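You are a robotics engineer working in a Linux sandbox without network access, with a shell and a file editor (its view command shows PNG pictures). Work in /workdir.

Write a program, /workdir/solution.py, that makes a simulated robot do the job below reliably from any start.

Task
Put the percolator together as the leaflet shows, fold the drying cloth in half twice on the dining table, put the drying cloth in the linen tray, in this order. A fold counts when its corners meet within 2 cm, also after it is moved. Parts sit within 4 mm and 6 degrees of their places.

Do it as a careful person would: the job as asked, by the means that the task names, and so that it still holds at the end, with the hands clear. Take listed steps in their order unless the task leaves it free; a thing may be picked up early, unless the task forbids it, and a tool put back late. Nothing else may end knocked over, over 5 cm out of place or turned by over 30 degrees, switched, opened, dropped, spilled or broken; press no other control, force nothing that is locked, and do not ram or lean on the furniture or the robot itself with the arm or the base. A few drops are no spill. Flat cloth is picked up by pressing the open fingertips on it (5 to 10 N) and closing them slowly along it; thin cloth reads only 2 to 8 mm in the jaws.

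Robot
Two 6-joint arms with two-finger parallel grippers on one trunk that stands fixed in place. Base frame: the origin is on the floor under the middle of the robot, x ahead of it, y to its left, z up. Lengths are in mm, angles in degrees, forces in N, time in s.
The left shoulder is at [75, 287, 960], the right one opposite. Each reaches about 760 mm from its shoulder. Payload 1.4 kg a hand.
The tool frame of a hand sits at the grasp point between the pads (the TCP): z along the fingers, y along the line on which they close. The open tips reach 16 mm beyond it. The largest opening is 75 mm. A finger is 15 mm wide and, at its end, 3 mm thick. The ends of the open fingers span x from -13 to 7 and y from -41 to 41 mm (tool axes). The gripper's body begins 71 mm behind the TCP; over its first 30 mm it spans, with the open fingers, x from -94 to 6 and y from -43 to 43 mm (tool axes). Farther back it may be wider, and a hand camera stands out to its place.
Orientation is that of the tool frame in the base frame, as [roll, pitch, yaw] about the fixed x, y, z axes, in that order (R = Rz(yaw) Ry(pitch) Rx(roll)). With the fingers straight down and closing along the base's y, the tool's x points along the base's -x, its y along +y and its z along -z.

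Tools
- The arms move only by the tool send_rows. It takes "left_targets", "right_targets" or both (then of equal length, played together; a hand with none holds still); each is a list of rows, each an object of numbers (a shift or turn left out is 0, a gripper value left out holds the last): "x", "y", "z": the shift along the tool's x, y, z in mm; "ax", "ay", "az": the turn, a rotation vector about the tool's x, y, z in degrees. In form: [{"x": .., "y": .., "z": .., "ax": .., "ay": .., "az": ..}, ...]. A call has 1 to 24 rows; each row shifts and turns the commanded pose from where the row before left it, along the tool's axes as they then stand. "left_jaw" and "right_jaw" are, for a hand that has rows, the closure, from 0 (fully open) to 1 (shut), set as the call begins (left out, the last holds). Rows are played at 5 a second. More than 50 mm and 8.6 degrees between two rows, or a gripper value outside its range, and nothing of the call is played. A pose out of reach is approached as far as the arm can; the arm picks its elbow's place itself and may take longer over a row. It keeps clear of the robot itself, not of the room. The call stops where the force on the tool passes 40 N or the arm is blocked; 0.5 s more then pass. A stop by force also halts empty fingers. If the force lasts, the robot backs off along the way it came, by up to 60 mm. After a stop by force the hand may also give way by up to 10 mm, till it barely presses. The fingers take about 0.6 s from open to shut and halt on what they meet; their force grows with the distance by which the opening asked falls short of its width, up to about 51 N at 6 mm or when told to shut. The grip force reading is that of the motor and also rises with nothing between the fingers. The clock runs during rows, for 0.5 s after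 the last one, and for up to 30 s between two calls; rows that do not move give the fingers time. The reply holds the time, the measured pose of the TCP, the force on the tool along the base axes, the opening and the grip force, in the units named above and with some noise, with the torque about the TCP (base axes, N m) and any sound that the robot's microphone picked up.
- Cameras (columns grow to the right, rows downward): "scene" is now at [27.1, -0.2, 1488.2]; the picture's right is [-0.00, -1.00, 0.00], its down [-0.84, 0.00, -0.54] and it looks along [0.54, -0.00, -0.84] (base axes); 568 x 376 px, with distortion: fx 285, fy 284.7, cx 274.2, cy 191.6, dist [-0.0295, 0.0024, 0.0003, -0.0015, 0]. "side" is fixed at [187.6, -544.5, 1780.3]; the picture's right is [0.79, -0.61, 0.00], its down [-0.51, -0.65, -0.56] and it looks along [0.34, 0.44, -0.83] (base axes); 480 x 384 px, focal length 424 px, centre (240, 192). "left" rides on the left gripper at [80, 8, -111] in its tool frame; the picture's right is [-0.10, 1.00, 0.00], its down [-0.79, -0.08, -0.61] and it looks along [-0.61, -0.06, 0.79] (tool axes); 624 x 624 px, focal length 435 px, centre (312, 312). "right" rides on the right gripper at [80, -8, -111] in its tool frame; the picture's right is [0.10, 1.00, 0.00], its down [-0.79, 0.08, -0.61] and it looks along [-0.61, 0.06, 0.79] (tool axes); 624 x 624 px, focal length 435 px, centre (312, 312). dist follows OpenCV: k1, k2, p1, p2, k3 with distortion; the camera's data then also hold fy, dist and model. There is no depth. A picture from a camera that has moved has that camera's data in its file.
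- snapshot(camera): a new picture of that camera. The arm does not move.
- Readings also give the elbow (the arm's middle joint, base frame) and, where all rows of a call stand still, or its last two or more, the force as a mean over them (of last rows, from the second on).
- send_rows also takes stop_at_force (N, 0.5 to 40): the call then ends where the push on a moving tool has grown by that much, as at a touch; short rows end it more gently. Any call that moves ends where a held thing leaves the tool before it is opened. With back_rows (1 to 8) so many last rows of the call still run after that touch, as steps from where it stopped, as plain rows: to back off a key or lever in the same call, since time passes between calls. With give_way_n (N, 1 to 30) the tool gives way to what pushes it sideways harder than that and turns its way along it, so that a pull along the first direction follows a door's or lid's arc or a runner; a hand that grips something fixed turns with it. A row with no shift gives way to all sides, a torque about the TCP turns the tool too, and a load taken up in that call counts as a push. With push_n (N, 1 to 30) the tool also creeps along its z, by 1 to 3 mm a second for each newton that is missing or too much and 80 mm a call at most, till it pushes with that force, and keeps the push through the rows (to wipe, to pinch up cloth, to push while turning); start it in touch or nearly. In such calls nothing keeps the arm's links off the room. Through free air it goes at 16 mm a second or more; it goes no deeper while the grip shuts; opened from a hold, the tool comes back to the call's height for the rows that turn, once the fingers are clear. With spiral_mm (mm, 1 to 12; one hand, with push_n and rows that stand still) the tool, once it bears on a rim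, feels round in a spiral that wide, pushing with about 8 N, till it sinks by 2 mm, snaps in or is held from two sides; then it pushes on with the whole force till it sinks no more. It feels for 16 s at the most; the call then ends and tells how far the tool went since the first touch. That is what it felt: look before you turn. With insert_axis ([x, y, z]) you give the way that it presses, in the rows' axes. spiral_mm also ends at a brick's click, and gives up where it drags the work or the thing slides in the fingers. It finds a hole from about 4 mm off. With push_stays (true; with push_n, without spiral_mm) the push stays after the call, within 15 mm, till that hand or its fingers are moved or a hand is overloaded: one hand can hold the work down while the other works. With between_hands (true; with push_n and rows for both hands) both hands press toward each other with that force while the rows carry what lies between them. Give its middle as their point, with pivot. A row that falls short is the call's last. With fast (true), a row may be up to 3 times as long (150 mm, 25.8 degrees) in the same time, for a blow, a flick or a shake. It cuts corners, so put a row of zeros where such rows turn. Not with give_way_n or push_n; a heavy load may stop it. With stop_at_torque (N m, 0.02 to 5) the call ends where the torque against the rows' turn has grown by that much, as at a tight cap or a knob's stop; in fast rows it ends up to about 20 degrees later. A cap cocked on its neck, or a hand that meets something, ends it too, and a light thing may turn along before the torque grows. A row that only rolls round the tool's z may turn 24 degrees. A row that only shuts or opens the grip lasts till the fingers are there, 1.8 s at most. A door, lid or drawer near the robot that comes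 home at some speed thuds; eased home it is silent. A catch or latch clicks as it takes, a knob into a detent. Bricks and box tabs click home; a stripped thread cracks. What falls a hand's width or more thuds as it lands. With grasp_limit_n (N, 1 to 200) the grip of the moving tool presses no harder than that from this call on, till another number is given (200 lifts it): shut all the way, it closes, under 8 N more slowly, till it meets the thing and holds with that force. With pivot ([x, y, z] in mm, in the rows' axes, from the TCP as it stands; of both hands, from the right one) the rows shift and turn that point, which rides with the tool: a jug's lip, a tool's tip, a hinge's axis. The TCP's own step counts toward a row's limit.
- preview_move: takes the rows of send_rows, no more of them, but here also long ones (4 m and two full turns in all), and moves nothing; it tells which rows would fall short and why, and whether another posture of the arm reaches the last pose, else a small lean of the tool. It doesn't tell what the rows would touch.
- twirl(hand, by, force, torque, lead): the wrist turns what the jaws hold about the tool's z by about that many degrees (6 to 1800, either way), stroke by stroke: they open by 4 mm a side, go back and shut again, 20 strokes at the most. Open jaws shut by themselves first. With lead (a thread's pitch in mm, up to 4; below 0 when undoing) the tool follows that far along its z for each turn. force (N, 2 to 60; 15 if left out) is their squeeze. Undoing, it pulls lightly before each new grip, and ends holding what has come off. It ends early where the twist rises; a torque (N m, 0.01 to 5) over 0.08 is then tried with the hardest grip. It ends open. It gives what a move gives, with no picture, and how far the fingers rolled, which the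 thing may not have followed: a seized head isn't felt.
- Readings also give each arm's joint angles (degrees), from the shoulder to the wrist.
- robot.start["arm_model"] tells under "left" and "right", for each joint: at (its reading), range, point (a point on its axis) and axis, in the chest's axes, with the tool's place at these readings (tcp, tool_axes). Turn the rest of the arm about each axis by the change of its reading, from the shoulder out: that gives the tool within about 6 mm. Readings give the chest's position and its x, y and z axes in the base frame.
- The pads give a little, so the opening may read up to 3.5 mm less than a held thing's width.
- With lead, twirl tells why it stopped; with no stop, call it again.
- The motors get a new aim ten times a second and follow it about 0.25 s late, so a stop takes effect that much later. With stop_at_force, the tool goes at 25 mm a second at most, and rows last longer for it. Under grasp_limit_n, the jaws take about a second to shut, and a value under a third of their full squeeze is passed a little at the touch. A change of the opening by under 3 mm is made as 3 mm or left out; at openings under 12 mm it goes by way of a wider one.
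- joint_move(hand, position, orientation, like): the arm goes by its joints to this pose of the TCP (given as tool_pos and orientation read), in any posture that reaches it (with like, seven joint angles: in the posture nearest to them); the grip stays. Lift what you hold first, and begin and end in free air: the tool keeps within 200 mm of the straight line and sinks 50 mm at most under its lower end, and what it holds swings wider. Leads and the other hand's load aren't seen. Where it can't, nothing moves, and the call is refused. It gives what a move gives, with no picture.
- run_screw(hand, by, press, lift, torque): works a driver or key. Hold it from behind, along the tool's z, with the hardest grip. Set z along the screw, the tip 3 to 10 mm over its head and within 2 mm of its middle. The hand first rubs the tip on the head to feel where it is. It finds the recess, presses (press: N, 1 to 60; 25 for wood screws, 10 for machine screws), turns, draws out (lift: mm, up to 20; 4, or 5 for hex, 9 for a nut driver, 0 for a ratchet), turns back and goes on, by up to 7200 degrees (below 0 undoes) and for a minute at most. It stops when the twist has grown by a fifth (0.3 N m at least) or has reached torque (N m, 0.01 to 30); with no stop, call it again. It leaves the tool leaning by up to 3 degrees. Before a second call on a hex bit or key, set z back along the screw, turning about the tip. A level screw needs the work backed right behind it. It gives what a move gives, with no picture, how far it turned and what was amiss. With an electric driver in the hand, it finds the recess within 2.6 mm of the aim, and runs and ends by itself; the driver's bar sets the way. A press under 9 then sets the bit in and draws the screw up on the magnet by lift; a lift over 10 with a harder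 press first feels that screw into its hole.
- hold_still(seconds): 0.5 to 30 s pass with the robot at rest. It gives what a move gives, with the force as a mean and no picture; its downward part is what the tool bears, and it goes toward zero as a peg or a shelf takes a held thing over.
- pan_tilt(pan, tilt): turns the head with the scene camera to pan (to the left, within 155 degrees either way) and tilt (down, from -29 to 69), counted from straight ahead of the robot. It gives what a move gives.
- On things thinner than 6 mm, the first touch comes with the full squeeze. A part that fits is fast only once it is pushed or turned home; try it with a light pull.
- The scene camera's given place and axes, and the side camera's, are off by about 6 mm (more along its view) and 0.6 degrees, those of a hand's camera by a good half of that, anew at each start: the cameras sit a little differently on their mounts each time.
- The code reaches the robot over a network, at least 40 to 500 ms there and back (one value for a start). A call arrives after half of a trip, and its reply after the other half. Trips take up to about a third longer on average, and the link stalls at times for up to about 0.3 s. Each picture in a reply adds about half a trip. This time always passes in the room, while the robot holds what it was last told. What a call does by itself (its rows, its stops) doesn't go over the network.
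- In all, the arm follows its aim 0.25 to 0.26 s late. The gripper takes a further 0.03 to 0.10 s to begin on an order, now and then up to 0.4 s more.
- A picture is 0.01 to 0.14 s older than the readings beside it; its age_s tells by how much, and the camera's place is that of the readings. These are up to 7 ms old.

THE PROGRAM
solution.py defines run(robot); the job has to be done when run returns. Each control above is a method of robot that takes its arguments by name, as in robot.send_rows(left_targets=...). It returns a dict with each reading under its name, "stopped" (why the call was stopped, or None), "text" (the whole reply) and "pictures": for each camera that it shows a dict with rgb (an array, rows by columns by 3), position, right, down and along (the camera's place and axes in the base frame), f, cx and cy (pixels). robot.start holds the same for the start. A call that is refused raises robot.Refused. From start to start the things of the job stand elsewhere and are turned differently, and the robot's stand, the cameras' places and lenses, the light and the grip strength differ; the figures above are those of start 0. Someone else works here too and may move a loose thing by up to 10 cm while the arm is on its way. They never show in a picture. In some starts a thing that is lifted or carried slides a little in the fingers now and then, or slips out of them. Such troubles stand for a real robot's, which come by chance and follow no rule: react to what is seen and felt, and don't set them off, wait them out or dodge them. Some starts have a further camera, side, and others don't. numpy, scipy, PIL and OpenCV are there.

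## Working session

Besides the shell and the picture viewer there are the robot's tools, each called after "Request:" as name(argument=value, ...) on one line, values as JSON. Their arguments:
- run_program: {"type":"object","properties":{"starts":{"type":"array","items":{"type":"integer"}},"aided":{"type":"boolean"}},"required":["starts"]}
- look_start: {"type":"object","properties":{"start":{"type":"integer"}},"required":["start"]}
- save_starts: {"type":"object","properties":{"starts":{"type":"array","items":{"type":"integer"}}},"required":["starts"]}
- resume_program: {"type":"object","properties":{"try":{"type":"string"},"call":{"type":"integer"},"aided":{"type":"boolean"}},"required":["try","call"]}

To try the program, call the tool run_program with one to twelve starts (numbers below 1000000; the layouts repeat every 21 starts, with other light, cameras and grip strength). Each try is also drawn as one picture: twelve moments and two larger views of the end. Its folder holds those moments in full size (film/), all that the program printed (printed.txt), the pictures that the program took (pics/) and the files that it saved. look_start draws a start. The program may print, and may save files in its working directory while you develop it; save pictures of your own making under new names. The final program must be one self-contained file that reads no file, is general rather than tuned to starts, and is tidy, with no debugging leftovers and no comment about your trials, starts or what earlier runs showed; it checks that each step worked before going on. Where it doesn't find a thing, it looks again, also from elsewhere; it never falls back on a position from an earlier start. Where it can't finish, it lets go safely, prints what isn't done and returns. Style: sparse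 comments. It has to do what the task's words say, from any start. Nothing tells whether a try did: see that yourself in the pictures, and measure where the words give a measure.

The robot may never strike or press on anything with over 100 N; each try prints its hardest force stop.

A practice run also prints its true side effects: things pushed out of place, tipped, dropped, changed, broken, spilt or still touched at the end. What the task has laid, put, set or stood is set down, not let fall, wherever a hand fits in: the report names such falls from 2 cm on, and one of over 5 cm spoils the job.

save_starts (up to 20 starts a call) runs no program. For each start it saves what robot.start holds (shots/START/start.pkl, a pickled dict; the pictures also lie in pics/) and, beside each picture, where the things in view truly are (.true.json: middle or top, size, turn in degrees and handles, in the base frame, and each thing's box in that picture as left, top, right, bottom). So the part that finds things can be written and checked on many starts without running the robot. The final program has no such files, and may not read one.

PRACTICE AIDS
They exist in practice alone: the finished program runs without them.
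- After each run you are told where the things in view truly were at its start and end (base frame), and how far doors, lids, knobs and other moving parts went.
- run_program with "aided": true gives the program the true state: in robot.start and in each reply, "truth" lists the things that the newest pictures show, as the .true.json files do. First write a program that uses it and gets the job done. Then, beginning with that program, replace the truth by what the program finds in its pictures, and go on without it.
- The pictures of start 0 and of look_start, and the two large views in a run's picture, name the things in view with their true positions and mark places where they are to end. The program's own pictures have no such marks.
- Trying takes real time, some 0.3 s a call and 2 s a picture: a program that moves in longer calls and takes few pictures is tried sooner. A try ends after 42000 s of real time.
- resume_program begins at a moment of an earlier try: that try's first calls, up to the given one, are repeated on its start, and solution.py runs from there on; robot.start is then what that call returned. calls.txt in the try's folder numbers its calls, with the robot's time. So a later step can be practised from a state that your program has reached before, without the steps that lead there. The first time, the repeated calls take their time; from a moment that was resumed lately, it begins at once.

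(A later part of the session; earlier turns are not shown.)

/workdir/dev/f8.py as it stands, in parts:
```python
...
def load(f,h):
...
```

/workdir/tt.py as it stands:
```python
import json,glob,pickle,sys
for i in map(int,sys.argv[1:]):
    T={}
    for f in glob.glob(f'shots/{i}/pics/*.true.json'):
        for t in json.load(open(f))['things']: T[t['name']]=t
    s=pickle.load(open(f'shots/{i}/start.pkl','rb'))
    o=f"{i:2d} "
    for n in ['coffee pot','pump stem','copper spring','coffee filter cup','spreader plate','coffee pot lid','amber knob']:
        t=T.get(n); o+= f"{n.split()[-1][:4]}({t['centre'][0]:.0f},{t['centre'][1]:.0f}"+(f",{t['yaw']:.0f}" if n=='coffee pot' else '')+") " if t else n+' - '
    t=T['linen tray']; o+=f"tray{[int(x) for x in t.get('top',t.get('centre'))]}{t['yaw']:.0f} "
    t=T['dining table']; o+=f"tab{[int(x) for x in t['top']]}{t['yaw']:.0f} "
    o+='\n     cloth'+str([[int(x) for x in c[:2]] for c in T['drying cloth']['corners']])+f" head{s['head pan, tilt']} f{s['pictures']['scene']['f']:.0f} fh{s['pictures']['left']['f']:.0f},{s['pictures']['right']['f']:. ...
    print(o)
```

```bash
cd /workdir && cat dev/src/b_vision.py dev/src/a_debug.py
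```

```text
class Shape:
    """A body of revolution: its section (radius, height), the corners that show as rims, the sides as outlines."""

    GRAIN = 4

    def __init__(self, section, rims, sides):
        self.section, self.rims, self.sides = np.array(section, float), rims, sides
        self.radius, self.height = self.section.max(0)
        solid = np.zeros((int(self.height + 20) * self.GRAIN, int(self.radius + 10) * self.GRAIN), np.uint8)
        cv2.fillPoly(solid, [np.int32((self.section + [0, 10]) * self.GRAIN * 16)], 1, shift=4)
        self.field = np.float32(distance_transform_edt(1 - solid) - distance_transform_edt(solid)) / self.GRAIN

    def distance(self, points):
        r, z = np.hypot(points[..., 0], points[..., 1]), points[..., 2] + 10
        column = np.minimum(r * self.GRAIN + 0.5, self.field.shape[1] - 1).astype(int)
        row = np.clip(z * self.GRAIN + 0.5, 0, len(self.field) - 1).astype(int)
        return self.field[row, column] + np.maximum(np.hypot(r - column / self.GRAIN, z - row / self.GRAIN) - 0.2, 0)

    def edges(self, eye, step):
        """Points and tangents of the edges for a camera at eye."""
        reach, toward = np.hypot(eye[0], eye[1]) + 1e-6, np.arctan2(eye[1], eye[0])
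        slopes, found = np.diff(self.section, axis=0), []
        for k in self.rims:
            r, z = self.section[abs(k)]
            angles = np.linspace(0, 2 * np.pi, max(12, int(2 * np.pi * r / step)), endpoint=False)
            if k < 0:
                lit = [dz * (reach * np.cos(angles - toward) - r) - dr * (eye[2] - z) for dr, dz in slopes[-k - 1:-k + 1]]
                angles = angles[lit[0] * lit[1] < 0]
            found += [(r, z, a, 0, 0, 1) for a in angles]
        for k in self.sides:
            (r, z), (dr, dz) = self.section[k], slopes[k]
            graze, count = (r + dr / dz * (eye[2] - z)) / reach, max(1, int(np.hypot(dr, dz) / step))
            if abs(graze) < 1:
                found += [(r + t * dr, z + t * dz, toward + side * np.arccos(graze), dr, dz, 0)
                          for t in (np.arange(count) + 0.5) / count for side in (-1, 1)]
        r, z, a, dr, dz, da = np.array(found).T
        c, s = np.cos(a), np.sin(a)
        return np.c_[r * c, r * s, z], unit(np.c_[dr * c - da * s, dr * s + da * c, dz])

    def hides(self, points, eye):
        rays, middle, size = unit(eye - points), UP * self.height / 2, np.hypot(self.radius, self.height / 2)
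        along = ((middle - points) * rays).sum(1)
        near = (norm(points + along[:, None] * rays - middle) < size) & (along > -size) & (along < norm(eye - points))
        steps = np.maximum(along[near, None] + np.arange(-size, size, 1.2), 0.9)
        near[near] = (self.distance(points[near, None] + steps[..., None] * rays[near, None]) < -0.3).any(1)
        return near


SHAPES = {
    "pot": Shape([(0, 0), (46.9, 0), (46.9, 114.8), (43.8, 114.8), (43.8, 4), (0, 4)], [1, 2, 3], [1]),
    "stem": Shape([(0, 0), (41.4, 0), (41.4, 3.2), (4.8, 11.5), (4.8, 46.5), (10.9, 46.5), (10.9, 50.4), (4.8, 50.4),
                   (4.8, 126.5), (3.5, 131), (0, 131)], [1, 2, 5, 6, 9], [2, 3, 5, 7, 8]),
    "spring": Shape([(6.2, 0), (8.6, 0), (8.6, 20), (6.2, 20), (6.2, 0)], [1, 2, 3], [1]),
    "cup": Shape([(5.3, 0), (29, 0), (29, 39.9), (25.95, 39.9), (25.95, 3), (8.7, 3), (8.7, 38), (5.3, 38), (5.3, 0)],
                 [1, 2, 3, 6, 7], [1]),
    "plate": Shape([(5.3, 0), (29.5, 0), (29.5, 2.7), (11, 2.7), (11, 14), (5.3, 14), (5.3, 0)], [1, 2, 3, 4, 5], [3]),
    "lid": Shape([(39, 0), (42.2, 0), (42.2, 7), (47.9, 7), (47.9, 9.2), (14.5, 32.4), (14.5, 45.8), (9.8, 45.8),
                  (9.8, 33), (0, 33), (0, 30), (12, 30), (39, 11)], [1, 3, 4, 5, 6, 7], [1, 4, 5]),
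    "knob": Shape([(0, 0), (9.2, 0), (9.2, 8.15), (14.1, 8.15), (14.85, 16.9), (12.6, 23.6), (7.2, 30), (0, 30)],
                  [1, 3, -4, -5, -6], [1, 3, 4, 5]),
}


class Part:
    """One part of the percolator, lying in the room or riding in a hand."""

    def __init__(self, name, belief):
        self.name, self.belief, self.shape = name, belief, SHAPES[name]
        self.holder, self.frame, self.pivot, self.known = None, EYE, 0.0, False
        belief.reset(name, 0, np.ones(5))

    def put(self, place, spread, rise=0.1, tilt=0.03):
        self.holder, self.frame, self.pivot, self.known = None, EYE, 0.0, True
        self.belief.reset(self.name, np.r_[place, 0, 0], [spread, spread, rise, tilt * DEG, tilt * DEG])

    def attach(self, arm):
        (p, R), (tool_p, tool_R) = self.pose(), arm.pose()
        R = R @ rot(UP * heading(-tool_R[:, 1] @ R) * DEG + UP * np.pi / 2)
        self.holder, self.frame, self.pivot = arm, tool_R.T @ R, (tool_p - p) @ R[:, 2]
        place = (p - tool_p) @ R + UP * self.pivot
        self.belief.reset(self.name, [place[0], 0, place[2], 0, 0], [2, 0.7, 1.5, 1.5 * DEG, 3 * DEG])

    def anchor(self):
        p, R = self.holder.pose() if self.holder else (np.zeros(3), EYE)
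        return p + R @ self.frame @ self.belief[self.name][:3], R @ self.frame

    def pose(self):
        p, R = self.anchor()
        R = R @ rot(np.r_[self.belief[self.name][3:], 0])
        return p - self.pivot * R[:, 2], R

    def at(self, height=0.0):
        p, R = self.pose()
        return p + height * R[:, 2]

    def twist(self):
        own = self.belief.place(self.name, twists(*self.anchor())[:, :5])
        return own + self.holder.twist() if self.holder else own

    def edges(self, eye, step):
        return self.shape.edges(eye, step)

    def hides(self, points, eye):
        p, R = self.pose()
        return self.shape.hides((points - p) @ R, (eye - p) @ R)


class Fingers:
    """The fingers as a camera sees them; y counts outward from a finger's inner face."""

    LINES = [
        (1, [(5.37, 2.32, 16), (5.2, 5.01, 1.75), (5.49, 7.26, -12.1), (5.59, 15.14, -31.31), (5.63, 24.36, -53.47)]),
        (1, [(4.52, -0.07, 15.33), (-4.97, -0.1, 15.29)]),
        (1, [(-6.53, -0.09, 14.44), (-13.73, -0.08, 6.82), (-19.43, -0.02, 0.46), (-28.02, 0.44, -9.86),
             (-39.26, 1.16, -22.54), (-49.12, 0.83, -39.35)]),
        (-1, [(5.45, 2.66, 16), (5.35, 5.24, 2.3), (5.51, 7.76, -12.33), (5.57, 14.37, -28.24), (5.57, 22.08, -46.59)]),
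        (-1, [(4.47, 0.28, 15.17), (-5.03, 0.26, 15.15)]),
        (-1, [(-6.02, 0.2, 14.03), (-13.03, 0.23, 6.59), (-18.71, 0.31, 0.54), (-26.8, 0.77, -9.66)]),
    ]
    DEPTHS = [-70, -57, -45, -31, -22, -12, 0, 14, 16]
    THICKNESS = [26, 26, 21, 15, 11.5, 7.5, 5.3, 2.9, 2.6]
    FAR_SIDE = [-94, -94, -62, -45, -39, -30, -19.5, -6.5, -5]

    def __init__(self, arm):
        self.arm, self.name = arm, "fingers"
        self.pose, self.twist = arm.pose, arm.twist

    def edges(self, eye, step):
        points, tangents = [], []
        for side, line in self.LINES:
            line = (np.array(line) + [0, self.arm.width / 2, 0]) * [1, side * self.arm.mirror, 1]
            for a, b in zip(line, line[1:]):
                count = int(norm(b - a) / 1.5)
                points += [a + (b - a) * (k + 0.5) / count for k in range(count)]
                tangents += [b - a] * count
        return np.array(points), unit(np.array(tangents))

    def hides(self, points, eye):
        p, R = self.pose()
        points, eye = (points - p) @ R, (eye - p) @ R
        z = np.arange(17.0, -63, -1.5)
        share = (z - eye[2]) / np.maximum(points[:, 2:] - eye[2], 1e-3)
        x, y = (eye[k] + share * (points[:, k:k + 1] - eye[k]) for k in (0, 1))
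        y = np.abs(y) - self.arm.width / 2
        inside = ((y > -0.4) & (y < np.interp(z, self.DEPTHS, self.THICKNESS) + 1.5) & (x < 6.5)
                  & (x > np.interp(z, self.DEPTHS, self.FAR_SIDE) - 1.5) & (share < 1))
        return inside.any(1) | (x[:, -1] < 9)


class View:
    """One picture, with its camera's pose as it is believed to be."""

    def __init__(self, picture, name, belief, arm=None):
        self.name, self.belief, self.arm = name, belief, arm
        self.f, self.centre = picture["f"], np.array([picture["cx"], picture["cy"]]) - 0.5
        self.given, self.rgb = picture_pose(picture), np.asarray(picture["rgb"], np.uint8)
        if "dist" in picture:
            lens = np.array([[self.f, 0, self.centre[0]], [0, picture.get("fy", self.f), self.centre[1]], [0, 0, 1]])
            ideal = np.array([[self.f, 0, self.centre[0]], [0, self.f, self.centre[1]], [0, 0, 1]])
            maps = cv2.initUndistortRectifyMap(lens, np.array(picture["dist"], float), EYE, ideal,
                                               self.rgb.shape[1::-1], cv2.CV_32FC1)
            self.rgb = cv2.remap(self.rgb, *maps, cv2.INTER_CUBIC, borderMode=cv2.BORDER_REPLICATE)
        self.size = np.array(self.rgb.shape[1::-1])
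        self.image = cv2.GaussianBlur(np.sqrt(self.rgb.astype(np.float32) + 8) * 16, (0, 0), 0.7)
        self.maps = {}
        if arm:
            arm.R = self.given[1] @ arm.mount[1].T
            arm.p = self.given[0] - arm.R @ arm.mount[0]
            belief.reset(arm.side + " play", 0, arm.PLAY)
        elif name not in belief.index:
            belief.reset(name, 0, [5, 5, 8] + [0.6 * DEG] * 3)

    def pose(self):
        if self.arm:
            (p, R), error = self.arm.pose(), self.belief[self.name + " mount"]
            return p + R @ (self.arm.mount[0] + error[:3]), R @ rot(error[3:]) @ self.arm.mount[1]
        (p, R), error = self.given, self.belief[self.name]
        return p + R @ error[:3], R @ rot(error[3:])

    def twist(self):
        if self.arm:
            own = twists(self.pose()[0], self.arm.pose()[1])
            return self.arm.twist() + self.belief.place(self.name + " mount", own)
        return self.belief.place(self.name, twists(*self.pose()))

    def project(self, points):
        p, R = self.pose()
        seen = (points - p) @ R
        return seen[..., :2] / np.maximum(seen[..., 2:], 1) * self.f + self.centre

    def cast(self, pixels, height=TABLE):
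        """Where the rays through these pixels meet a level plane."""
        p, R = self.pose()
        rays = (np.asarray(pixels) - self.centre) / self.f @ R[:, :2].T + R[:, 2]
        return p + rays * (height - p[2]) / np.minimum(rays[..., 2:], -1e-3)

    def shows(self, pixels, margin=5):
        return ((pixels > margin) & (pixels < self.size - 1 - margin)).all(-1)

    def motion(self, points):
        """How the pixels of these points move per unit of twist: n x 2 x 6."""
        p, R = self.pose()
        seen = (points - p) @ R
        depth = np.maximum(seen[:, 2], 1)[:, None, None]
        shift = (R.T[:2] - seen[:, :2, None] / depth * R[:, 2]) * self.f / depth
        return np.concatenate([shift, np.cross(points[:, None], shift)], -1)

    def directions(self, blur):
        """Edge strength by doubled angle, as two channels."""
        if blur not in self.maps:
            smooth = cv2.GaussianBlur(self.image, (0, 0), min(0.6 * blur, 1.3))
            gx, gy = cv2.Sobel(smooth, -1, 1, 0) / 8, cv2.Sobel(smooth, -1, 0, 1) / 8
            xx, xy, yy = (gx * gx).mean(2), (gx * gy).mean(2), (gy * gy).mean(2)
            field = np.dstack([xx - yy, 2 * xy]) / (xx + yy + 9)[..., None]
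            self.maps[blur] = cv2.GaussianBlur(field, (0, 0), 0.6 * blur) if blur > 1.5 else field
        return self.maps[blur]

    def nearest_edges(self, pixels, normals, reach):
        """Offsets along the normals to the best edge within reach, and the edges' strength from 0 to 1."""
        steps = np.arange(-reach - 1.5, reach + 1.6, 0.5)
        line = pixels[:, None] + steps[:, None] * normals[:, None]
        sideways = normals[:, None, ::-1] * [-1.2, 1.2]
        profile = sum(sample(self.image, line + k * sideways, cv2.INTER_CUBIC) for k in (-1, 0, 1)) / 3
        slope = np.sqrt(np.square(profile[:, 2:] - profile[:, :-2]).mean(2))
        middle = slope[:, 1:-1]
        merit = ((middle > slope[:, :-2]) & (middle >= slope[:, 2:])) * middle / (middle + 8)
        best, rows = (merit * np.exp(-0.5 * (steps[2:-2] / (0.6 * reach)) ** 2)).argmax(1), np.arange(len(pixels))
        a, b, c = (slope[rows, best + k] for k in range(3))
        offsets = steps[best + 2] + np.clip(0.25 * (a - c) / np.minimum(a - 2 * b + c, -1e-6), -0.5, 0.5)
        return offsets, (merit[rows, best] > 0) * np.clip((b - 2) / 8, 0, 1)


def sample(image, pixels, how=cv2.INTER_LINEAR):
    return cv2.remap(image, pixels.astype(np.float32), None, how, borderMode=cv2.BORDER_REPLICATE)


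class Outline:
    """The edges of one body that a view should show."""

    def __init__(self, view, body, covers):
        self.view, self.body = view, body
        (p, R), eye = body.pose(), view.pose()[0]
        points, tangents = body.edges((eye - p) @ R, max(norm(eye - p) - 40, 60) * 3.2 / view.f)
        world = points @ R.T + p
        seen = view.shows(view.project(world)) & ((world - eye) @ view.pose()[1][:, 2] > 25)
        for cover in covers:
            seen[seen] = ~cover.hides(world[seen], eye)
        self.points, self.tangents = points[seen], tangents[seen]

    def projected(self):
        p, R = self.body.pose()
        world = self.points @ R.T + p
        pixels = self.view.project(world)
        along = unit(self.view.project(world + 0.1 * self.tangents @ R.T) - pixels)
        return pixels, along[:, ::-1] * [-1, 1], self.view.motion(world), self.body.twist() - self.view.twist()

    def lock(self, belief):
        """Search all poses that the belief allows, from coarse to fine, and move its mean to the best."""
        pixels, normals, motion, twist = self.projected()
        pick = slice(None, None, 1 + len(pixels) // 130)
        pixels, normals, motion = pixels[pick], normals[pick], motion[pick].reshape(-1, 6)
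        values, vectors = np.linalg.eigh(belief.cov)
        root = vectors * np.sqrt(np.maximum(values, 0))
        u, s, vt = np.linalg.svd(motion @ twist @ root, full_matrices=False)
        modes, spread = (u * s)[:, :6].T.reshape(6, -1, 2), s[:6] / np.sqrt(len(pixels))
        doubled = np.c_[normals[:, 0] ** 2 - normals[:, 1] ** 2, 2 * normals.prod(1)]
        blurs = [b for b in (24, 12, 6, 3, 1.5) if np.prod(1 + 2 * np.floor(3.5 * spread / b + 0.3)) < 15000] or [24]
        best, spans = np.zeros((1, 6)), np.floor(3.5 * spread / blurs[-1] + 0.3)
        for blur in [b for b in (24, 12, 6, 3, 1.5) if b <= blurs[-1]]:
            grid = itertools.product(*(np.arange(-n, n + 1) * blur / (s + 1e-9) for n, s in zip(spans, spread)))
            tries = (best[:, None] + np.array(list(grid))).reshape(-1, 6)[:32000]
            field = sample(self.view.directions(blur), pixels + np.tensordot(tries, modes, 1))
            merit = np.einsum("tnk,nk->t", field, doubled) / len(pixels) * np.exp(-0.015 * np.square(tries).sum(1))
            best, spans = tries[np.argsort(-merit)[:20]], 1.0 * (spread > blur / 6)
        belief.mean = belief.mean + root @ vt[:6].T @ best[0]

    def measure(self, reach):
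        """Rows and misses for the filter, and the share of the edges that lie where they should."""
        pixels, normals, motion, twist = self.projected()
        offsets, strength = self.view.nearest_edges(pixels, normals, reach)
        weights = strength / np.sqrt(1 + (offsets / (0.25 * reach)) ** 2)
        weights *= np.sqrt(min(1, 30 / (np.square(weights).sum() + 1e-9))) / 0.35
        rows = np.einsum("nk,nkt->nt", normals, motion) * weights[:, None] @ twist
        return rows, offsets * weights, np.mean(np.minimum(1, 3 * strength) * (np.abs(offsets) < 0.9))


def refine(belief, prior, outlines, reaches):
    for reach in reaches:
        rows, misses, shares = zip(*(outline.measure(reach) for outline in outlines))
        belief.update(prior, np.vstack(rows), np.hstack(misses))
    return shares


def track(view, bodies, covers):
    """Fit these bodies to the picture and learn from it. Gives each body's match: None where it is out of sight."""
    belief, matches, found = view.belief, {}, []
    first = belief.save()
    for body in bodies:
        prior, outline = belief.save(), Outline(view, body, covers)
        matches[body.name] = None
        if len(outline.points) >= 16:
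            outline.lock(belief)
            outline = Outline(view, body, covers)
        if len(outline.points) >= 16:
            matches[body.name] = refine(belief, prior, [outline], (4, 3, 2, 2))[0]
        if (matches[body.name] or 0) > MATCH:
            found.append(outline)
        else:
            belief.restore(prior)
    if len(found) > 1:
        refine(belief, first, found, (2, 2))
    return matches


MATCH = 0.5
np.set_printoptions(suppress=True,precision=2,linewidth=200,legacy='1.25')  #D
_LOG=[None,0]  #D
def LOG(*a,level=1):  #D
    if _LOG[0] is None: _LOG[0]=open('log.txt','a')  #D
    print(*[round(float(x),2) if isinstance(x,(float,np.floating)) else (' '.join(str(y) for y in x) if isinstance(x,tuple) else x) for x in a],file=_LOG[0],flush=True)  #D
def SHOW(job,view,parts,matches):  #D
    im=view.rgb[...,::-1].copy()  #D
    for b in parts:  #D
        if b.known:  #D
            o=Outline(view,b,job.covers(view))  #D
            for x in (o.projected()[0] if len(o.points) else []): cv2.circle(im,tuple(np.int32(x*16)),6,(0,0,255) if (matches.get(b.name) or 0)>MATCH else (255,0,255),-1,shift=4)  #D
    _LOG[1]+=1; cv2.imwrite(f'v{_LOG[1]:03d}.jpg',im,[1,92])  #D
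    LOG(f'  v{_LOG[1]}',view.name,' '.join(f'{k}:{v:.2f}' for k,v in matches.items() if v is not None))  #D
```

```bash
cd /workdir && cat dev/src/f_assemble.py dev/x_aid.py dev/x1.py dev/x_cl.py dev/x4.py dev/build.py lg.sh dev/hv.sh dev/sv.sh dev/ortho.py
```

```text
# Per part: height of the fingertips on it, its width there, and the heights above the table of its foot
# where it meets what takes it and where it is seated.
STEPS = {
    "stem": (106.0, 9.6, 114.6, 3.0),
    "spring": (6.0, 17.2, 134.0, 53.4),
    "cup": (27.0, 58.0, 134.0, 73.4),
    "plate": (5.5, 22.0, 134.0, 113.3),
    "lid": (35.0, 29.0, 114.6, 107.6),
    "knob": (10.5, 29.7, 153.4, 145.3),
}
PITCHES = np.arange(0.0, 60.0, 5.0)
SWINGS = np.arange(-100.0, 101.0, 10.0)


def grip_place(name, foot, R):
    return foot + STEPS[name][0] * UP - 15 * R[..., 2]


class Assembler(Driver):
    def stances(self, name, foot, lifts, width, wanted, skip):
        """For every pitch: the cost, yaw and gap of the best stance to hold a part on a plumb line over foot."""
        arm = self.right
        yaws = heading(foot - arm.base) + SWINGS
        R = facing(yaws, PITCHES[:, None])
        q, miss = arm.solve(grip_place(name, foot + np.reshape(lifts, (-1, 1, 1, 1)) * UP, R), R)
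        gap = self.room.clearance(arm, q, width, skip, load=False, table=20).min(0)
        cramped = np.maximum(6 - np.minimum(q - arm.limits[0], arm.limits[1] - q).min((0, -1)) / DEG, 0)
        cost = (30 * np.square(np.maximum(1 - gap / wanted, 0)) + 100 * (gap < 0) + 200 * (miss.max(0) > 0.5)
                + 0.5 * cramped + 0.05 * np.abs(SWINGS))
        best, rows = cost.argmin(1), np.arange(len(PITCHES))
        return cost[rows, best], yaws[best], gap[rows, best]

    def pick_stances(self, name, foot):
        return self.stances(name, foot, (0, 15, 40), min(STEPS[name][1] + 26, 75), 12, [self.parts[name]])

    def fit_stances(self, name):
        _, width, entry, seat = STEPS[name]
        return self.stances(name, self.parts["pot"].at(), (seat + 10 * (name == "spring"), entry, max(entry, 134) + 22),
                            width + 5, 6, [part for part in self.parts.values() if part.name != "pot"])

    def pick(self, name, yaw, pitch):
        arm, part, R = self.right, self.parts[name], facing(yaw, pitch)
        width = STEPS[name][1]
        self.jaws(arm, min(width + 26, 75))
        self.travel(arm, grip_place(name, part.at() + 42 * UP, R), R)
        self.look(arm)
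        self.glide(arm, grip_place(name, part.at() + 14 * UP, R), R, 15)
        self.look(arm)
        self.glide(arm, grip_place(name, part.at(), R), R, 10)
        self.settle(arm, grip_place(name, part.at(), R), R)
        self.look(arm, name)
        LOG("miss", (arm.pose()[0] - grip_place(name, part.at(), R)) @ rot(UP * yaw * DEG))  #D
        self.jaws(arm, 0, rest=8, grasp_limit_n=25)
        LOG("width", arm.width, self.reply["right_grip_force"])  #D
        part.attach(arm)
        arm.load = part
        LOG("in hand", self.belief[name][:3], self.belief[name][3:] / DEG, part.pivot)  #D
        self.nudge(arm, 30 * UP)
        self.look(arm, name)
        LOG("in hand", self.belief[name][:3], self.belief[name][3:] / DEG)  #D

    def goal(self, name, height):
        """Where on the axis of what takes this part its foot would be at this height over the table."""
        taker = self.parts["pot" if name in ("stem", "lid") else "lid" if name == "knob" else "stem"]
        p, R = taker.pose()
        return p + R[:, 2] * (TABLE + height - p[2]), R[:, 2]

    def steer(self, part, height, step=20.0, **options):
        """Bring the held part onto that axis."""
        (foot, R), (goal, axis), tool = part.pose(), self.goal(part.name, height), self.right.pose()[0]
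        turn = np.cross(R[:, 2], axis)
        turn *= norm(turn) > 0.7 * DEG
        return self.nudge(self.right, goal + rot(turn) @ (tool - foot) - tool, turn, step, **options)

    def offset(self, part):
        foot = part.at()
        return (foot - self.goal(part.name, foot[2] - TABLE)[0])[:2], foot[2] - TABLE

    def check(self, name):
        part = self.parts[name]
        self.belief.loosen(name, [0.15, 0.1, 0.15, 0.2 * DEG, 0.3 * DEG])
        names = {"stem": ("pot",), "lid": ("pot", "plate"), "knob": ("pot", "lid")}.get(name, ("pot", "stem"))
        matches = self.look(self.right, name, *names)
        LOG("   off", *self.offset(part), "tilt", part.pose()[1][:2, 2] / DEG, "F", self.right.force, "hand", self.belief[name][:3], self.belief[name][3:] / DEG, "rod", (self.parts["stem"].at(131) - self.parts["pot"].at()))  #D
        return matches

    def fit(self, name, yaw, pitch):
        arm, part, R = self.right, self.parts[name], facing(yaw, pitch)
        _, width, entry, seat = STEPS[name]
        top = max(entry, 134) + 24
        self.travel(arm, grip_place(name, self.parts["pot"].at(top), R), R)
        self.check(name)
        self.steer(part, top - 4)
        self.check(name)
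        for k in range(10):
            self.steer(part, entry + 3)
            self.check(name)
            if norm(self.offset(part)[0]) < 0.4 and self.offset(part)[1] < entry + 4.5:
                break
        for k in range(4):
            self.nudge(arm, -3 * UP, step=2)
            self.check(name)
        if self.offset(part)[1] > entry - 3:
            self.jaws(arm, 0, rest=5, push_n=6, spiral_mm=3, insert_axis=list(map(float, -UP @ arm.pose()[1])))
            LOG(self.reply["text"][-400:])
            self.check(name)
        for k in range(12):
            height = self.offset(part)[1]
            if height < seat + 0.7 or arm.force[2] > 7:
                break
            self.nudge(arm, -min(height - seat + 1, 15) * UP - np.r_[self.offset(part)[0], 0] * (name in ("stem", "lid")), step=5, stop_at_force=8)
            self.check(name)
        self.jaws(arm, width + 6, rest=5)
        arm.load = None
        part.put(self.goal(name, seat)[0] if name != "stem" else np.r_[part.at()[:2], TABLE + seat], 1.0, 1.0, 1.0 if name != "stem" else 0.2)
        self.nudge(arm, (top - seat) * UP)
        self.look(arm, "pot", name)
        LOG("seated", part.at() - self.parts["pot"].at(), part.pose()[1][:2, 2] / DEG)

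NAMES={'coffee pot':'pot','pump stem':'stem','copper spring':'spring','coffee filter cup':'cup','spreader plate':'plate','coffee pot lid':'lid','amber knob':'knob'}
def truth(robot,cams=('scene',)):
    T={}
    for c in cams: T.update({NAMES.get(t['name'],t['name']):t for t in robot.snapshot(camera=c)['truth']})
    return T
def aided(j,robot):
    T={NAMES.get(t['name'],t['name']):t for t in robot.start['truth']}
    for n,p in j.parts.items():
        if n in T: p.put(np.r_[T[n]['centre'][:2],750],1.5)
    j.room.pot_yaw=T['pot']['yaw']; t=T['dining table']['top']; j.room.wall=t[0]+300
    j.room.leaflet=(np.array([t[0]+95,t[1],750]),0,500)
    return T
def run(robot):
    j=Assembler(robot); aided(j,robot)
    j.travel(j.left,np.array([250,430,1000.]),facing(30,5))
    j.calibrate(j.right,(75,24,48))
    for p,yaw in(([230,-380,1000],0),([300,-240,1000],-15)):
        j.travel(j.right,np.array(p,float),facing(yaw,10)); j.look(j.right)
    for n in STEPS:
        LOG('=====',n)
        a=j.pick_stances(n,j.parts[n].at()); b=j.fit_stances(n); k=(a[0]+b[0]+.25*PITCHES).argmin()
        LOG(PITCHES[k],a[1][k],b[1][k],a[2][k],b[2][k])
        j.pick(n,a[1][k],PITCHES[k]); j.fit(n,b[1][k],PITCHES[k])
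        LOG('truth',{k:(np.array(v['centre']),v.get('tilt')) for k,v in truth(robot,('right',)).items() if k in('pot',n)})
def cl(robot,tag=''):
    T=truth(robot); c=T.get('drying cloth',{}); C=np.array(c.get('own_corners',np.zeros((4,3))),float); LOG('CLOTH',tag,C.astype(int).tolist(),c.get('lies_open'),c.get('top_z'))
    if 'side' in START[0]['pictures']: robot.snapshot(camera='side')
    return C
def both(j,goals,step=25,**kw):
    paths={a:between(a.aim,a.reading_for(g[0]-16*g[1][:,2],g[1]),step) for a,g in goals.items()}; n=max(map(len,paths.values()))
    return j.play({a:[(a.aim[0]+(paths[a][-1][0]-a.aim[0])*k/n,rot(rotvec(paths[a][-1][1]@a.aim[1].T)*k/n)@a.aim[1]) for k in range(1,n+1)] for a in goals},**kw)
def tip(a): p,R=a.pose(); return p+16*R[:,2]
def pinch(j,a,at,R,w=30,F=7,G=30):
    j.jaws(a,w); j.travel(a,at+30*UP-16*R[:,2],R)
    j.glide(a,at+8*UP-16*R[:,2],R,10); j.settle(a,at+8*UP-16*R[:,2],R)
    ax=list(map(float,-UP@a.pose()[1]))
    j.play({a:[]},10,push_n=F,insert_axis=ax,push_stays=True); j.view(a.side)
    pass
    j.jaws(a,0,rest=8,push_n=F,insert_axis=ax,grasp_limit_n=G); j.view(a.side)
    LOG('shut',a.side,'w',w,'F',F,tip(a)-at,'WIDTH',a.width,a.force); a.aim=a.p,a.R
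def park(j):
    j.travel(j.left,np.array([250,430,1000.]),facing(30,5)); j.travel(j.right,np.array([250,-400,1000.]),facing(0,10))
def prep(robot):
    START[0]=robot.start; j=Assembler(robot); T=aided(j,robot); L,Rr=j.left,j.right
    for a in(L,Rr): j.calibrate(a,(75,40))
    j.travel(Rr,np.array([300,-300,1000.]),facing(0,10)); j.look(Rr)
    j.travel(Rr,np.array([250,-400,1000.]),facing(0,10)); j.look(Rr)
    j.travel(L,np.array([330,-20,950.]),facing(-60,15)); j.look(L)
    j.travel(L,np.array([340,0,900.]),facing(-70,25)); j.look(L)
    park(j); return j,T
import pickle,types
def keep(j,robot,name):
    pickle.dump((START[0],j.belief.mean,j.belief.cov,j.belief.index,j.room.leaflet,j.room.wall,j.room.pot_yaw,{n:p.known for n,p in j.parts.items()}),open(name+'.pkl','wb'))
    r=robot.hold_still(seconds=0.5); LOG('KEEP',name,r['time']); print('KEEP',name,r['time'])
START=[None]
def again(robot,path):
    s,m,c,i,leaf,wall,py,kn=pickle.load(open(path,'rb')); START[0]=s
    j=Assembler(types.SimpleNamespace(start=s)); j.robot=robot; j.belief.mean,j.belief.cov,j.belief.index=m,c,i; j.room.leaflet,j.room.wall,j.room.pot_yaw=leaf,wall,py
    for n in kn: j.parts[n].known=kn[n]
    j.busy=[]; j.take(robot.hold_still(seconds=0.5))
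    for a in j.arms.values(): a.aim=a.p,a.R
    return j
def fold1(j,robot,C):
    L,Rr=j.left,j.right
    C=C[np.argsort(C[:,0])]; near=C[:2][np.argsort(C[:2,1])]; far=C[2:][np.argsort(C[2:,1])]
    mid=(near+far)/2; ey=unit(mid[1]-mid[0]); ex=np.cross(ey,UP); yaw=heading(ex)
    R={L:facing(yaw-90,0),Rr:facing(yaw+90,-10)}; at={L:mid[1]-65*ey,Rr:mid[0]+65*ey}
    for a in(L,Rr): pinch(j,a,at[a],R[a],50)
    at={a:np.r_[tip(a)[:2],751] for a in at}
    for dx,dz in((0,70),(0,150),(70,150),(50,115),(10,75),(-30,35),(-62,8)):
        both(j,{a:(at[a]+dx*ex+dz*UP,R[a]) for a in at})
    j.play({L:[],Rr:[]},5,left_jaw=.7,right_jaw=.7)
    j.play({a:between(a.aim,(a.aim[0]+60*UP,a.aim[1]),20) for a in at}); park(j); return cl(robot,'fold 1')
def unpinch(j,a,w):
    ax=list(map(float,-UP@a.pose()[1]))
    j.jaws(a,w,rest=6,push_n=4,insert_axis=ax); j.nudge(a,35*UP)
def sweep(j,a,edge,inward,R0,depth,gap,layers,F=7,G=50,pics=True):
    """edge-push: inner finger fixed"""
    def pose(w):
        h=1.2*layers; roll=min(np.arctan2(h,w+3),12*DEG); R=rot(np.cross(inward,UP)*roll)@R0
        return np.r_[edge[:2],750]+inward*(depth-w/2*np.cos(roll))+UP*(w/2+1.5)*np.sin(roll)-16*R[:,2],R
    w=depth+gap; j.jaws(a,w); p,R=pose(w); j.travel(a,p+35*UP,R); j.glide(a,p+10*UP,R,10); j.settle(a,p+10*UP,R)
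    ax=lambda: list(map(float,-UP@a.pose()[1]))
    j.play({a:[]},10,push_n=F,insert_axis=ax(),push_stays=True); j.view(a.side); LOG('  pressed',a.pose()[0]-p,a.force)
    ws=list(np.linspace(w,14,int((w-14)/7)+2)[1:])+[0]
    for k,w in enumerate(ws):
        p,R=pose(max(w,2*layers)); now=a.pose(); a.aim=a.p,a.R; d=p-now[0]; d[2]=0
        j.play({a:between(a.aim,(a.p+d,R@now[1].T@a.R),4)},1 if w else 5,push_n=F,insert_axis=ax(),push_stays=True,grasp_limit_n=G,**{a.side+'_jaw':float(1-w/75)})
        LOG('  step',w,a.width,a.pose()[0]-p,a.force,j.reply['time'])
        if pics and (k%2==1 or w==0): j.view(a.side)
    a.aim=a.p,a.R
import json
def nextpar():
    q=json.load(open('/workdir/dev/queue.json')); json.dump(q[1:] or q,open('/workdir/dev/queue.json','w')); LOG('PAR',str(q[0])); return q[0]
def spread(C): return round(max(norm(a-b) for a in C for b in C))
def fold1(j,robot,C,w=50,inset=65,pull=3,roll=30):
    L,Rr=j.left,j.right
    C=C[np.argsort(C[:,0])]; near=C[:2][np.argsort(C[:2,1])]; far=C[2:][np.argsort(C[2:,1])]
    mid=(near+far)/2; ey=unit(mid[1]-mid[0]); ex=np.cross(ey,UP); yaw=heading(ex)
    R={L:facing(yaw-90,0),Rr:facing(yaw+90,-10)}; at={L:mid[1]-inset*ey,Rr:mid[0]+inset*ey}
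    for a in(L,Rr): pinch(j,a,at[a],R[a],w)
    at={a:np.r_[tip(a)[:2],751]+pull*ey*-a.mirror for a in at}; x0=490-mid[:,0].mean()
    for dx,dz,r in((0,70,0),(0,140,roll/2),(x0,140,roll),(x0-70,105,roll),(x0-170,8,roll)):
        both(j,{a:(at[a]+dx*ex+dz*UP,rot(-ey*r*DEG)@R[a]) for a in at}); cl(robot,(dx,dz)); LOG(tip(L),tip(Rr),L.force,Rr.force)
    j.play({L:[],Rr:[]},5,left_jaw=.75,right_jaw=.75)
    j.play({a:between(a.aim,(a.aim[0]+50*UP-30*ex,a.aim[1]),20) for a in at}); park(j); return cl(robot,'fold 1')
def lay2(j,robot,R,ex,ey,tag='fold 2'):
    L=j.left; m=np.r_[tip(L)[:2],751]; y0=-60-m[1]
    for dy,dz,roll in((0,100,0),(0,200,20),(y0,200,35),(y0+110,150,35),(y0+190,70,35),(y0+260,10,35)):
        Rk=rot(-ex*roll*DEG)@R; both(j,{L:(m+dy*ey+dz*UP,Rk)})
        if dz in(200,150) and roll==35: C=cl(robot,('HANG',dz,L.width,*tip(L).round()))
    j.jaws(L,22,rest=5); j.nudge(L,40*UP+30*ey); park(j); C=cl(robot,tag); LOG('RESULT',spread(C),(C-C.mean(0))[:,:2].round().astype(int).tolist()); return C
def rub(j,robot,a,at,R,moves,F=7,w=0):
    j.jaws(a,w); j.travel(a,at+30*UP-16*R[:,2],R); j.glide(a,at+10*UP-16*R[:,2],R,10)
    ax=lambda: list(map(float,-UP@a.pose()[1]))
    j.play({a:[]},10,push_n=F,insert_axis=ax(),push_stays=True); C0=cl(robot,('pressed',*tip(a).round(1)))
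    for d in moves:
        t=tip(a); j.nudge(a,d,step=5,push_n=F,insert_axis=ax(),push_stays=True); C=np.array(truth(robot)['drying cloth']['own_corners'])
        LOG('RUB',F,(tip(a)-t).round(),(C-C0)[:,:2].astype(int).tolist(),a.force); C0=C; j.view(a.side)
    j.nudge(a,40*UP)
def lean_for(a,t,R0,toward,most=50):
    """least lean (wrist away from `toward`) that reaches tip t"""
    for r in range(0,most+1,5):
        R=rot(np.cross(toward,UP)*r*DEG)@R0
        if a.solve(t-16*R[:,2],R)[1]<.5: return r
    return most
def result(j,robot,tag='end'):
    park(j); C=cl(robot,tag); LOG('RESULT',spread(C),(C-C.mean(0))[:,:2].round().astype(int).tolist(),C[:,2].astype(int).tolist()); return C
def corners(robot): return np.array(truth(robot)['drying cloth']['own_corners'],float)
def rel(robot,tag,o,ex,ey):
    C=corners(robot); D=C-o; LOG('STEP',tag,'x',(D@ex).round().astype(int),'y',(D@ey).round().astype(int),'z',C[:,2].astype(int)-750); return C
def pics(j,*c):
    for n in c: j.robot.snapshot(camera=n)
def fold1o(j,robot,C,w=62,inset=50,pull=3,roll=15,edge=345,extra=0):
    L,Rr=j.left,j.right
    C=C[np.argsort(C[:,0])]; near=C[:2][np.argsort(C[:2,1])]; far=C[2:][np.argsort(C[2:,1])]
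    mid=(near+far)/2; ey=unit(mid[1]-mid[0]); ex=np.cross(ey,UP); yaw=heading(ex)
    R={L:facing(yaw-90,0),Rr:facing(yaw+90,0)}; at={L:mid[1]-inset*ey,Rr:mid[0]+inset*ey}
    for a in(L,Rr): pinch(j,a,at[a],R[a],w)
    at={a:np.r_[tip(a)[:2],751]+pull*ey*-a.mirror for a in at}; x0=edge-47-mid[:,0].mean()
    for dx,dz,r in((0,70,0),(0,140,0),(x0,140,roll),(x0+70,105,roll),(x0+170+extra,8,roll)):
        both(j,{a:(at[a]+dx*ex+dz*UP,rot(ey*r*DEG)@R[a]) for a in at}); rel(robot,(dx,dz),tip(L),ex,ey)
    j.play({L:[],Rr:[]},5,left_jaw=.75,right_jaw=.75)
    j.play({a:between(a.aim,(a.aim[0]+50*UP+10*ex,a.aim[1]),20) for a in at}); park(j); return cl(robot,'fold 1')
def to(j,a,t,R,step=20,**k): return j.glide(a,t-16*R[:,2],R,step,**k)
def fine(j,a,t,R): j.settle(a,t-16*R[:,2],R)
def shift(j,a,d,step=8,**k): return j.play({a:between(a.aim,(a.aim[0]+d,a.aim[1]),step)},**k)
def J(a,w): return {a.side+'_jaw':float(np.clip(1-w/75,0,1))}
def hump(j,a,at,R,w0=74,w1=34,depth=10):
    j.jaws(a,w0); j.travel(a,at+35*UP-16*R[:,2],R); to(j,a,at+8*UP,R,10); fine(j,a,at+8*UP,R)
    shift(j,a,-(8+depth)*UP,5,rest=2); LOG('STEP pressed',(tip(a)-at).round(1),a.force)
    for w in np.linspace(w0,w1,4)[1:]: j.jaws(a,w,rest=3)
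    LOG('STEP humped',(tip(a)-at).round(1),a.force,a.width); t=tip(a)
    shift(j,a,(depth+3)*UP,5); shift(j,a,45*UP,15,**J(a,w1+10)); return t
def run(robot):
    j=again(robot,'/workdir/runs/038_start2/strip.pkl'); L,Rr=j.left,j.right; P=nextpar()
    C=cl(robot); r,l=C[:2].mean(0),C[2:].mean(0); ey=unit((l-r)*[1,1,0]); ex=np.cross(ey,UP); yaw=heading(ex)
    M=(r+l)/2; M[2]=750; rel(robot,'start',M,ex,ey)
    hump(j,Rr,M+P['hx']*ex+3*UP,facing(yaw,0),w1=P['w1'],depth=12); C=rel(robot,'hump',M,ex,ey); pics(j,'right')
    E=M+ey*((C.mean(0)-M)@ey+P['off']); T=P['tilt']
    R={Rr:facing(yaw,T,-90),L:facing(yaw+P['ky'],P['kp'])}; u=np.cos(T*DEG)*ex+np.sin(T*DEG)*UP
    j.jaws(Rr,40); j.travel(Rr,E-25*ex+40*UP+20*u-16*R[Rr][:,2],R[Rr]); to(j,Rr,E-12*ex+9*UP+20*u,R[Rr]); fine(j,Rr,E-12*ex+9*UP+20*u,R[Rr])
    to(j,Rr,E+(P['x']-6)*ex+6*UP+20*u,R[Rr],8); pics(j,'right'); to(j,Rr,E+P['x']*ex+26*UP,R[Rr],4,rest=6,grasp_limit_n=40,right_jaw=1.); rel(robot,('O',Rr.width),M,ex,ey); pics(j,'right')
    K=E+P['kx']*ex; j.jaws(L,50); j.travel(L,K+45*UP+25*ex+60*ey-16*R[L][:,2],R[L]); to(j,L,K+35*UP,R[L]); fine(j,L,K+35*UP,R[L]); pics(j,'left')
    shift(j,L,-38*UP,6,rest=2); LOG('STEP K',(tip(L)-K).round(1),L.force); j.jaws(L,25,rest=3); j.jaws(L,0,rest=7,grasp_limit_n=40); shift(j,L,8*UP); rel(robot,('K',L.width),M,ex,ey); pics(j,'left')
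    at={a:np.r_[tip(a)[:2],750] for a in R}; LOG('STEP tips',(at[L]-M)@rot(UP*yaw*DEG),(at[Rr]-M)@rot(UP*yaw*DEG))
    at[Rr]+=P['dz']*UP
    for dy,dz in((0,100),(0,205),(-110,205),(-30,150),(40,85),(115,10)):
        k=lean_for(L,at[L]+dy*ey+dz*UP,R[L],-ey,40)
        both(j,{Rr:(at[Rr]+dy*ey+dz*UP,R[Rr]),L:(at[L]+dy*ey+dz*UP,rot(np.cross(-ey,UP)*max(k,20*(dy>0))*DEG)@R[L])}); rel(robot,(dy,dz,k,L.width,Rr.width,*(tip(L)-tip(Rr)).round()),tip(Rr),ex,ey)
        if dz in(205,85,10): pics(j,'side')
    j.play({L:[],Rr:[]},5,left_jaw=.65,right_jaw=.8); pics(j,'right')
    j.play({L:between(L.aim,(L.aim[0]+60*UP+20*ey,L.aim[1]),20),Rr:between(Rr.aim,(Rr.aim[0]-45*ex+8*UP,Rr.aim[1]),12)}); pics(j,'right'); shift(j,Rr,60*UP,20); result(j,robot); keep(j,robot,'square')
import glob,sys,re
fs=sorted(glob.glob('/workdir/dev/src/[a-y]_*.py')); final='final' in sys.argv
s=''.join(open(f).read() for f in fs)+''.join(open(f).read() for f in sys.argv[1:] if f!='final')
if final: s=''.join(l for l in s.splitlines(True) if not l.rstrip().endswith('#D'))
compile(s,'solution.py','exec'); open('/workdir/solution.py','w').write(s); print(len(s.splitlines()),'lines')
#!/bin/bash
for d in $(ls -d /workdir/runs/* | tail -${1:-1}); do echo $d; grep -v "^   t \|^route" $d/log.txt | grep "${2:-.}" | cut -c1-220; done
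#!/bin/bash
# hv.sh nhand nside: last hand pictures (both hands) + side crops
cd /workdir; d=$(ls -d runs/* | tail -1); dev/sv.sh $2 ${3:-410} ${4:-40} ${5:-200}; cp pics/m.png pics/a.png
python3 dev/mont.py 5 310 $(ls $d/pics/*left.png $d/pics/*right.png 2>/dev/null| sort | tail -$1); python3 -c "
import cv2,numpy as np; cv2.imwrite('pics/m.png',np.vstack([cv2.imread('pics/m.png'),cv2.imread('pics/a.png')]))"
#!/bin/bash
# sv.sh nside [x y half] : last side crops of the last run
cd /workdir; d=$(ls -d runs/* | tail -1); python3 dev/cv.py ${d:5:3} side ${2:-380} ${3:-40} ${4:-200} ${5:-5} 310 -$1:
import cv2,sys,glob,json,numpy as np; sys.path.insert(0,'/workdir/dev')
from mont import mont
def ortho(f,x0,x1,y0,y1,k=2,z=755):
    d=json.load(open(f[:-3]+'json')); X,Y=np.meshgrid(np.arange(x1,x0,-1/k),np.arange(y1,y0,-1/k),indexing='ij')
    P=(np.dstack([X,Y,X*0+z])-d['position'])@np.array([d['right'],d['down'],d['along']]).T
    K=np.array([[d['f'],0,d['cx']-.5],[0,d.get('fy',d['f']),d['cy']-.5],[0,0,1]])
    u=cv2.projectPoints(P.reshape(-1,3),np.zeros(3),np.zeros(3),K,np.array(d.get('dist',[0]*5),float))[0].reshape(X.shape+(2,)).astype(np.float32)
    im=cv2.remap(cv2.imread(f),u,None,cv2.INTER_CUBIC)
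    for x in range(-1000,1000,50):
        if x0<x<x1: cv2.line(im,(0,int((x1-x)*k)),(12,int((x1-x)*k)),(0,0,255)); cv2.putText(im,str(x),(14,int((x1-x)*k)+4),0,.4,(0,0,255))
        if y0<x<y1: cv2.line(im,(int((y1-x)*k),im.shape[0]-12),(int((y1-x)*k),im.shape[0]),(0,0,255)); cv2.putText(im,str(x),(int((y1-x)*k)-10,im.shape[0]-14),0,.4,(0,0,255))
    return im
if __name__=='__main__':
    fs=sys.argv[7:]; mont([ortho(f,*map(int,sys.argv[1:5]),float(sys.argv[5])) for f in fs],'/workdir/pics/m.png',int(sys.argv[6]),None,[f.split('/')[-1][:-4] for f in fs])
```

View /workdir/start0/pics/000_scene.png

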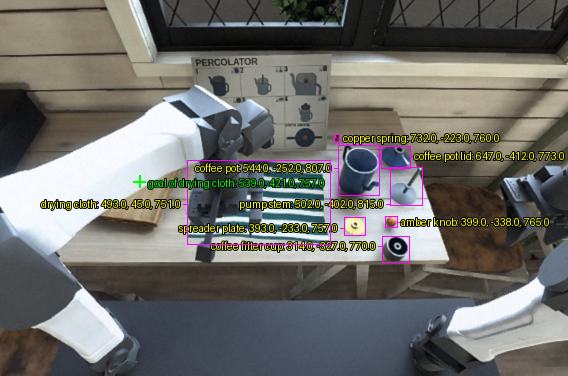

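```bash
cd /workdir && python3 tt.py $(seq 0 20) | cut -c1-200 | head -60; ls runs/041_start2; tail -3 runs/041_start2/calls.txt | cut -c1-200; python3 - <<'E'
import json
t=json.load(open('shots/2/pics/000_scene.true.json')) if 0 else None
E
ls shots/2 shots/2/pics
```

```text
 0 pot(544,-252,20) stem(502,-402) spri(732,-223) cup(314,-327) plat(393,-233) lid(647,-412) knob(399,-338) tray[539, 421, 757]-98 tab[571, 30, 750]-90 
     cloth[[359, 247], [339, -155], [619, -165], [641, 237]] head[-0.2, 57.0] f285 fh435,435 [ 2.7100e+01 -2.0000e-01  1.4882e+03] []
 1 pot(507,-254,1) stem(470,-411) spri(635,-153) cup(356,-335) plat(315,-232) lid(706,-316) knob(565,-398) tray[465, 404, 757]-74 tab[571, 30, 750]-90 
     cloth[[309, 239], [295, -163], [576, -169], [591, 233]] head[-1.5, 59.1] f277 fh435,435 [  24.6   -1.9 1485.6] []
 2 pot(456,-267,-1) stem(338,-400) spri(645,-360) cup(234,-426) plat(266,-219) lid(470,-401) knob(236,-337) tray[417, 411, 757]-99 tab[471, 30, 750]-90 
     cloth[[517, 237], [235, 239], [226, -164], [508, -166]] head[-1.1, 61.0] f288 fh435,435 [ 2.2300e+01 -1.3000e+00  1.4832e+03] ['leaflet']
 3 pot(438,-211,-1) stem(419,-343) spri(367,-132) cup(307,-347) plat(263,-163) lid(620,-271) knob(297,-271) tray[541, 474, 757]-89 tab[521, 80, 750]-90 
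     cloth[[567, 287], [285, 289], [276, -114], [558, -116]] head[-1.7, 63.2] f239 fh435,435 [  19.5   -1.9 1480.7] []
 4 pot(443,-278,8) stem(507,-398) spri(290,-318) cup(314,-401) plat(288,-234) lid(664,-326) knob(641,-231) tray[436, 393, 765]-105 tab[521, 30, 750]-90 
     cloth[[595, 243], [314, 239], [315, -164], [595, -158]] head[4.2, 54.1] f274 fh435,435 [  30.2    5.7 1492. ] []
 5 pot(438,-215,-6) stem(495,-369) spri(374,-349) cup(296,-333) plat(278,-228) lid(723,-226) knob(619,-134) tray[425, 466, 757]-83 tab[521, 80, 750]-90 
     cloth[[291, 303], [243, -97], [523, -127], [571, 273]] head[6.4, 62.3] f275 fh435,435 [  20.3    7.5 1481.7] []
 6 pot(487,-236,3) stem(512,-406) spri(496,-329) cup(375,-390) plat(342,-212) lid(645,-381) knob(322,-305) tray[556, 380, 757]-96 tab[571, 30, 750]-90 
     cloth[[617, 237], [335, 239], [326, -164], [608, -166]] head[-1.5, 55.0] f284 fh435,435 [  29.4   -2.  1490.8] []
 7 pot(507,-241,8) stem(419,-374) spri(511,-331) cup(290,-418) plat(337,-225) lid(678,-346) knob(310,-342) tray[513, 429, 757]-82 tab[521, 30, 750]-90 
     cloth[[567, 237], [285, 239], [276, -164], [558, -166]] head[2.0, 59.8] f316 fh435,435 [  23.9    2.4 1484.8] []
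 8 pot(490,-292,0) stem(509,-425) spri(624,-312) cup(337,-428) plat(353,-271) lid(744,-415) knob(342,-354) tray[471, 368, 757]-84 tab[571, -20, 750]-90 
     cloth[[595, 175], [313, 179], [303, -224], [584, -227]] head[-2.8, 59.2] f273 fh435,435 [  24.5   -3.4 1485.4] []
 9 pot(454,-232,1) stem(410,-376) spri(705,-376) cup(659,-264) plat(306,-292) lid(537,-380) knob(322,-377) tray[528, 390, 757]-79 tab[521, 30, 750]-90 
     cloth[[325, 251], [290, -150], [570, -171], [605, 230]] head[-5.8, 63.3] f244 fh435,435 [  19.    -6.6 1480.5] []
10 pot(439,-165,0) stem(533,-307) spri(610,-173) cup(391,-300) plat(302,-123) lid(706,-254) knob(279,-277) tray[520, 511, 757]-93 tab[521, 130, 750]-90 
     cloth[[564, 321], [283, 313], [288, -89], [569, -82]] head[12.4, 60.7] f314 fh435,435 [  21.2   14.8 1483.7] ['leaflet']
11 pot(409,-320,5) stem(387,-435) spri(530,-322) cup(260,-467) plat(255,-256) lid(578,-406) knob(251,-361) tray[441, 362, 765]-91 tab[471, -20, 750]-90 
     cloth[[525, 196], [245, 174], [270, -227], [551, -206]] head[-5.2, 63.6] f299 fh435,435 [  18.7   -5.9 1480.2] []
12 pot(463,-155,12) stem(478,-303) spri(589,-136) cup(268,-305) plat(301,-109) lid(708,-190) knob(299,-194) tray[474, 523, 757]-96 tab[521, 130, 750]-90 
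     cloth[[547, 327], [266, 317], [275, -86], [555, -76]] head[12.8, 61.6] f272 fh435,435 [  19.9   15.  1482.6] ['leaflet']
13 pot(439,-365,0) stem(422,-497) spri(591,-331) cup(297,-524) plat(298,-348) lid(688,-450) knob(305,-447) tray[467, 276, 765]-96 tab[521, -70, 750]-90 
     cloth[[304, 122], [284, -280], [564, -290], [586, 112]] head[-10.8, 61.7] f249 fh435,435 [  20.3  -12.7 1482.5] []
14 pot(443,-269,-1) stem(530,-390) spri(561,-259) cup(286,-436) plat(286,-257) lid(667,-417) knob(390,-364) tray[466, 351, 765]-82 tab[521, -20, 750]-90 
     cloth[[283, 206], [253, -195], [533, -213], [564, 189]] head[-1.0, 60.2] f310 fh435,435 [ 2.3300e+01 -1.2000e+00  1.4843e+03] []
15 pot(435,-353,12) stem(692,-374) spri(301,-282) cup(345,-510) plat(282,-351) lid(573,-501) knob(295,-421) tray[491, 305, 765]-108 tab[521, -70, 750]-90 
     cloth[[596, 142], [314, 140], [312, -263], [593, -261]] head[-6.5, 61.9] f273 fh435,435 [  20.7   -7.6 1482.2] []
16 pot(496,-295,9) stem(468,-444) spri(665,-277) cup(365,-463) plat(346,-265) lid(767,-355) knob(342,-349) tray[510, 322, 765]-92 tab[571, -20, 750]-90 
     cloth[[626, 186], [346, 160], [378, -241], [657, -215]] head[-4.8, 58.5] f310 fh435,435 [  25.1   -6.  1486.3] []
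17 pot(499,-245,0) stem(492,-393) spri(652,-221) cup(367,-369) plat(362,-236) lid(634,-376) knob(335,-303) tray[508, 390, 757]-96 tab[571, 30, 750]-90 
     cloth[[620, 252], [339, 240], [350, -162], [631, -151]] head[-6.3, 62.5] f250 fh435,435 [  20.1   -7.2 1481.6] []
18 pot(437,-325,0) stem(499,-453) spri(386,-228) cup(295,-472) plat(260,-292) lid(645,-385) knob(284,-394) tray[509, 374, 757]-81 tab[521, -20, 750]-90 
     cloth[[320, 196], [299, -206], [580, -217], [602, 185]] head[-2.9, 61.4] f256 fh435,435 [  21.7   -3.4 1482.7] []
19 pot(526,-344,17) stem(431,-492) spri(631,-187) cup(322,-528) plat(339,-305) lid(626,-494) knob(329,-422) tray[527, 277, 765]-95 tab[571, -70, 750]-90 
     cloth[[590, 139], [309, 127], [320, -275], [601, -264]] head[-9.0, 57.5] f265 fh435,435 [  25.6  -11.3 1487.5] []
20 pot(496,-326,2) stem(479,-459) spri(572,-228) cup(353,-439) plat(340,-262) lid(723,-344) knob(336,-357) tray[539, 365, 765]-66 tab[571, -20, 750]-90 
     cloth[[617, 187], [335, 189], [326, -214], [608, -216]] head[-2.5, 58.0] f288 fh435,435 [  25.9   -3.2 1486.9] []
calls.txt
film
film.png
log.txt
pics
printed.txt
solution.py
square.pkl
122 155.2 s snapshot
123 155.3 s snapshot
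124 156.5 s hold_still
shots/2:
pics
start.pkl

shots/2/pics:
000_left.json
000_left.png
000_left.true.json
000_right.json
000_right.png
000_right.true.json
000_scene.json
000_scene.png
000_scene.true.json
000_side.json
000_side.png
000_side.true.json
```

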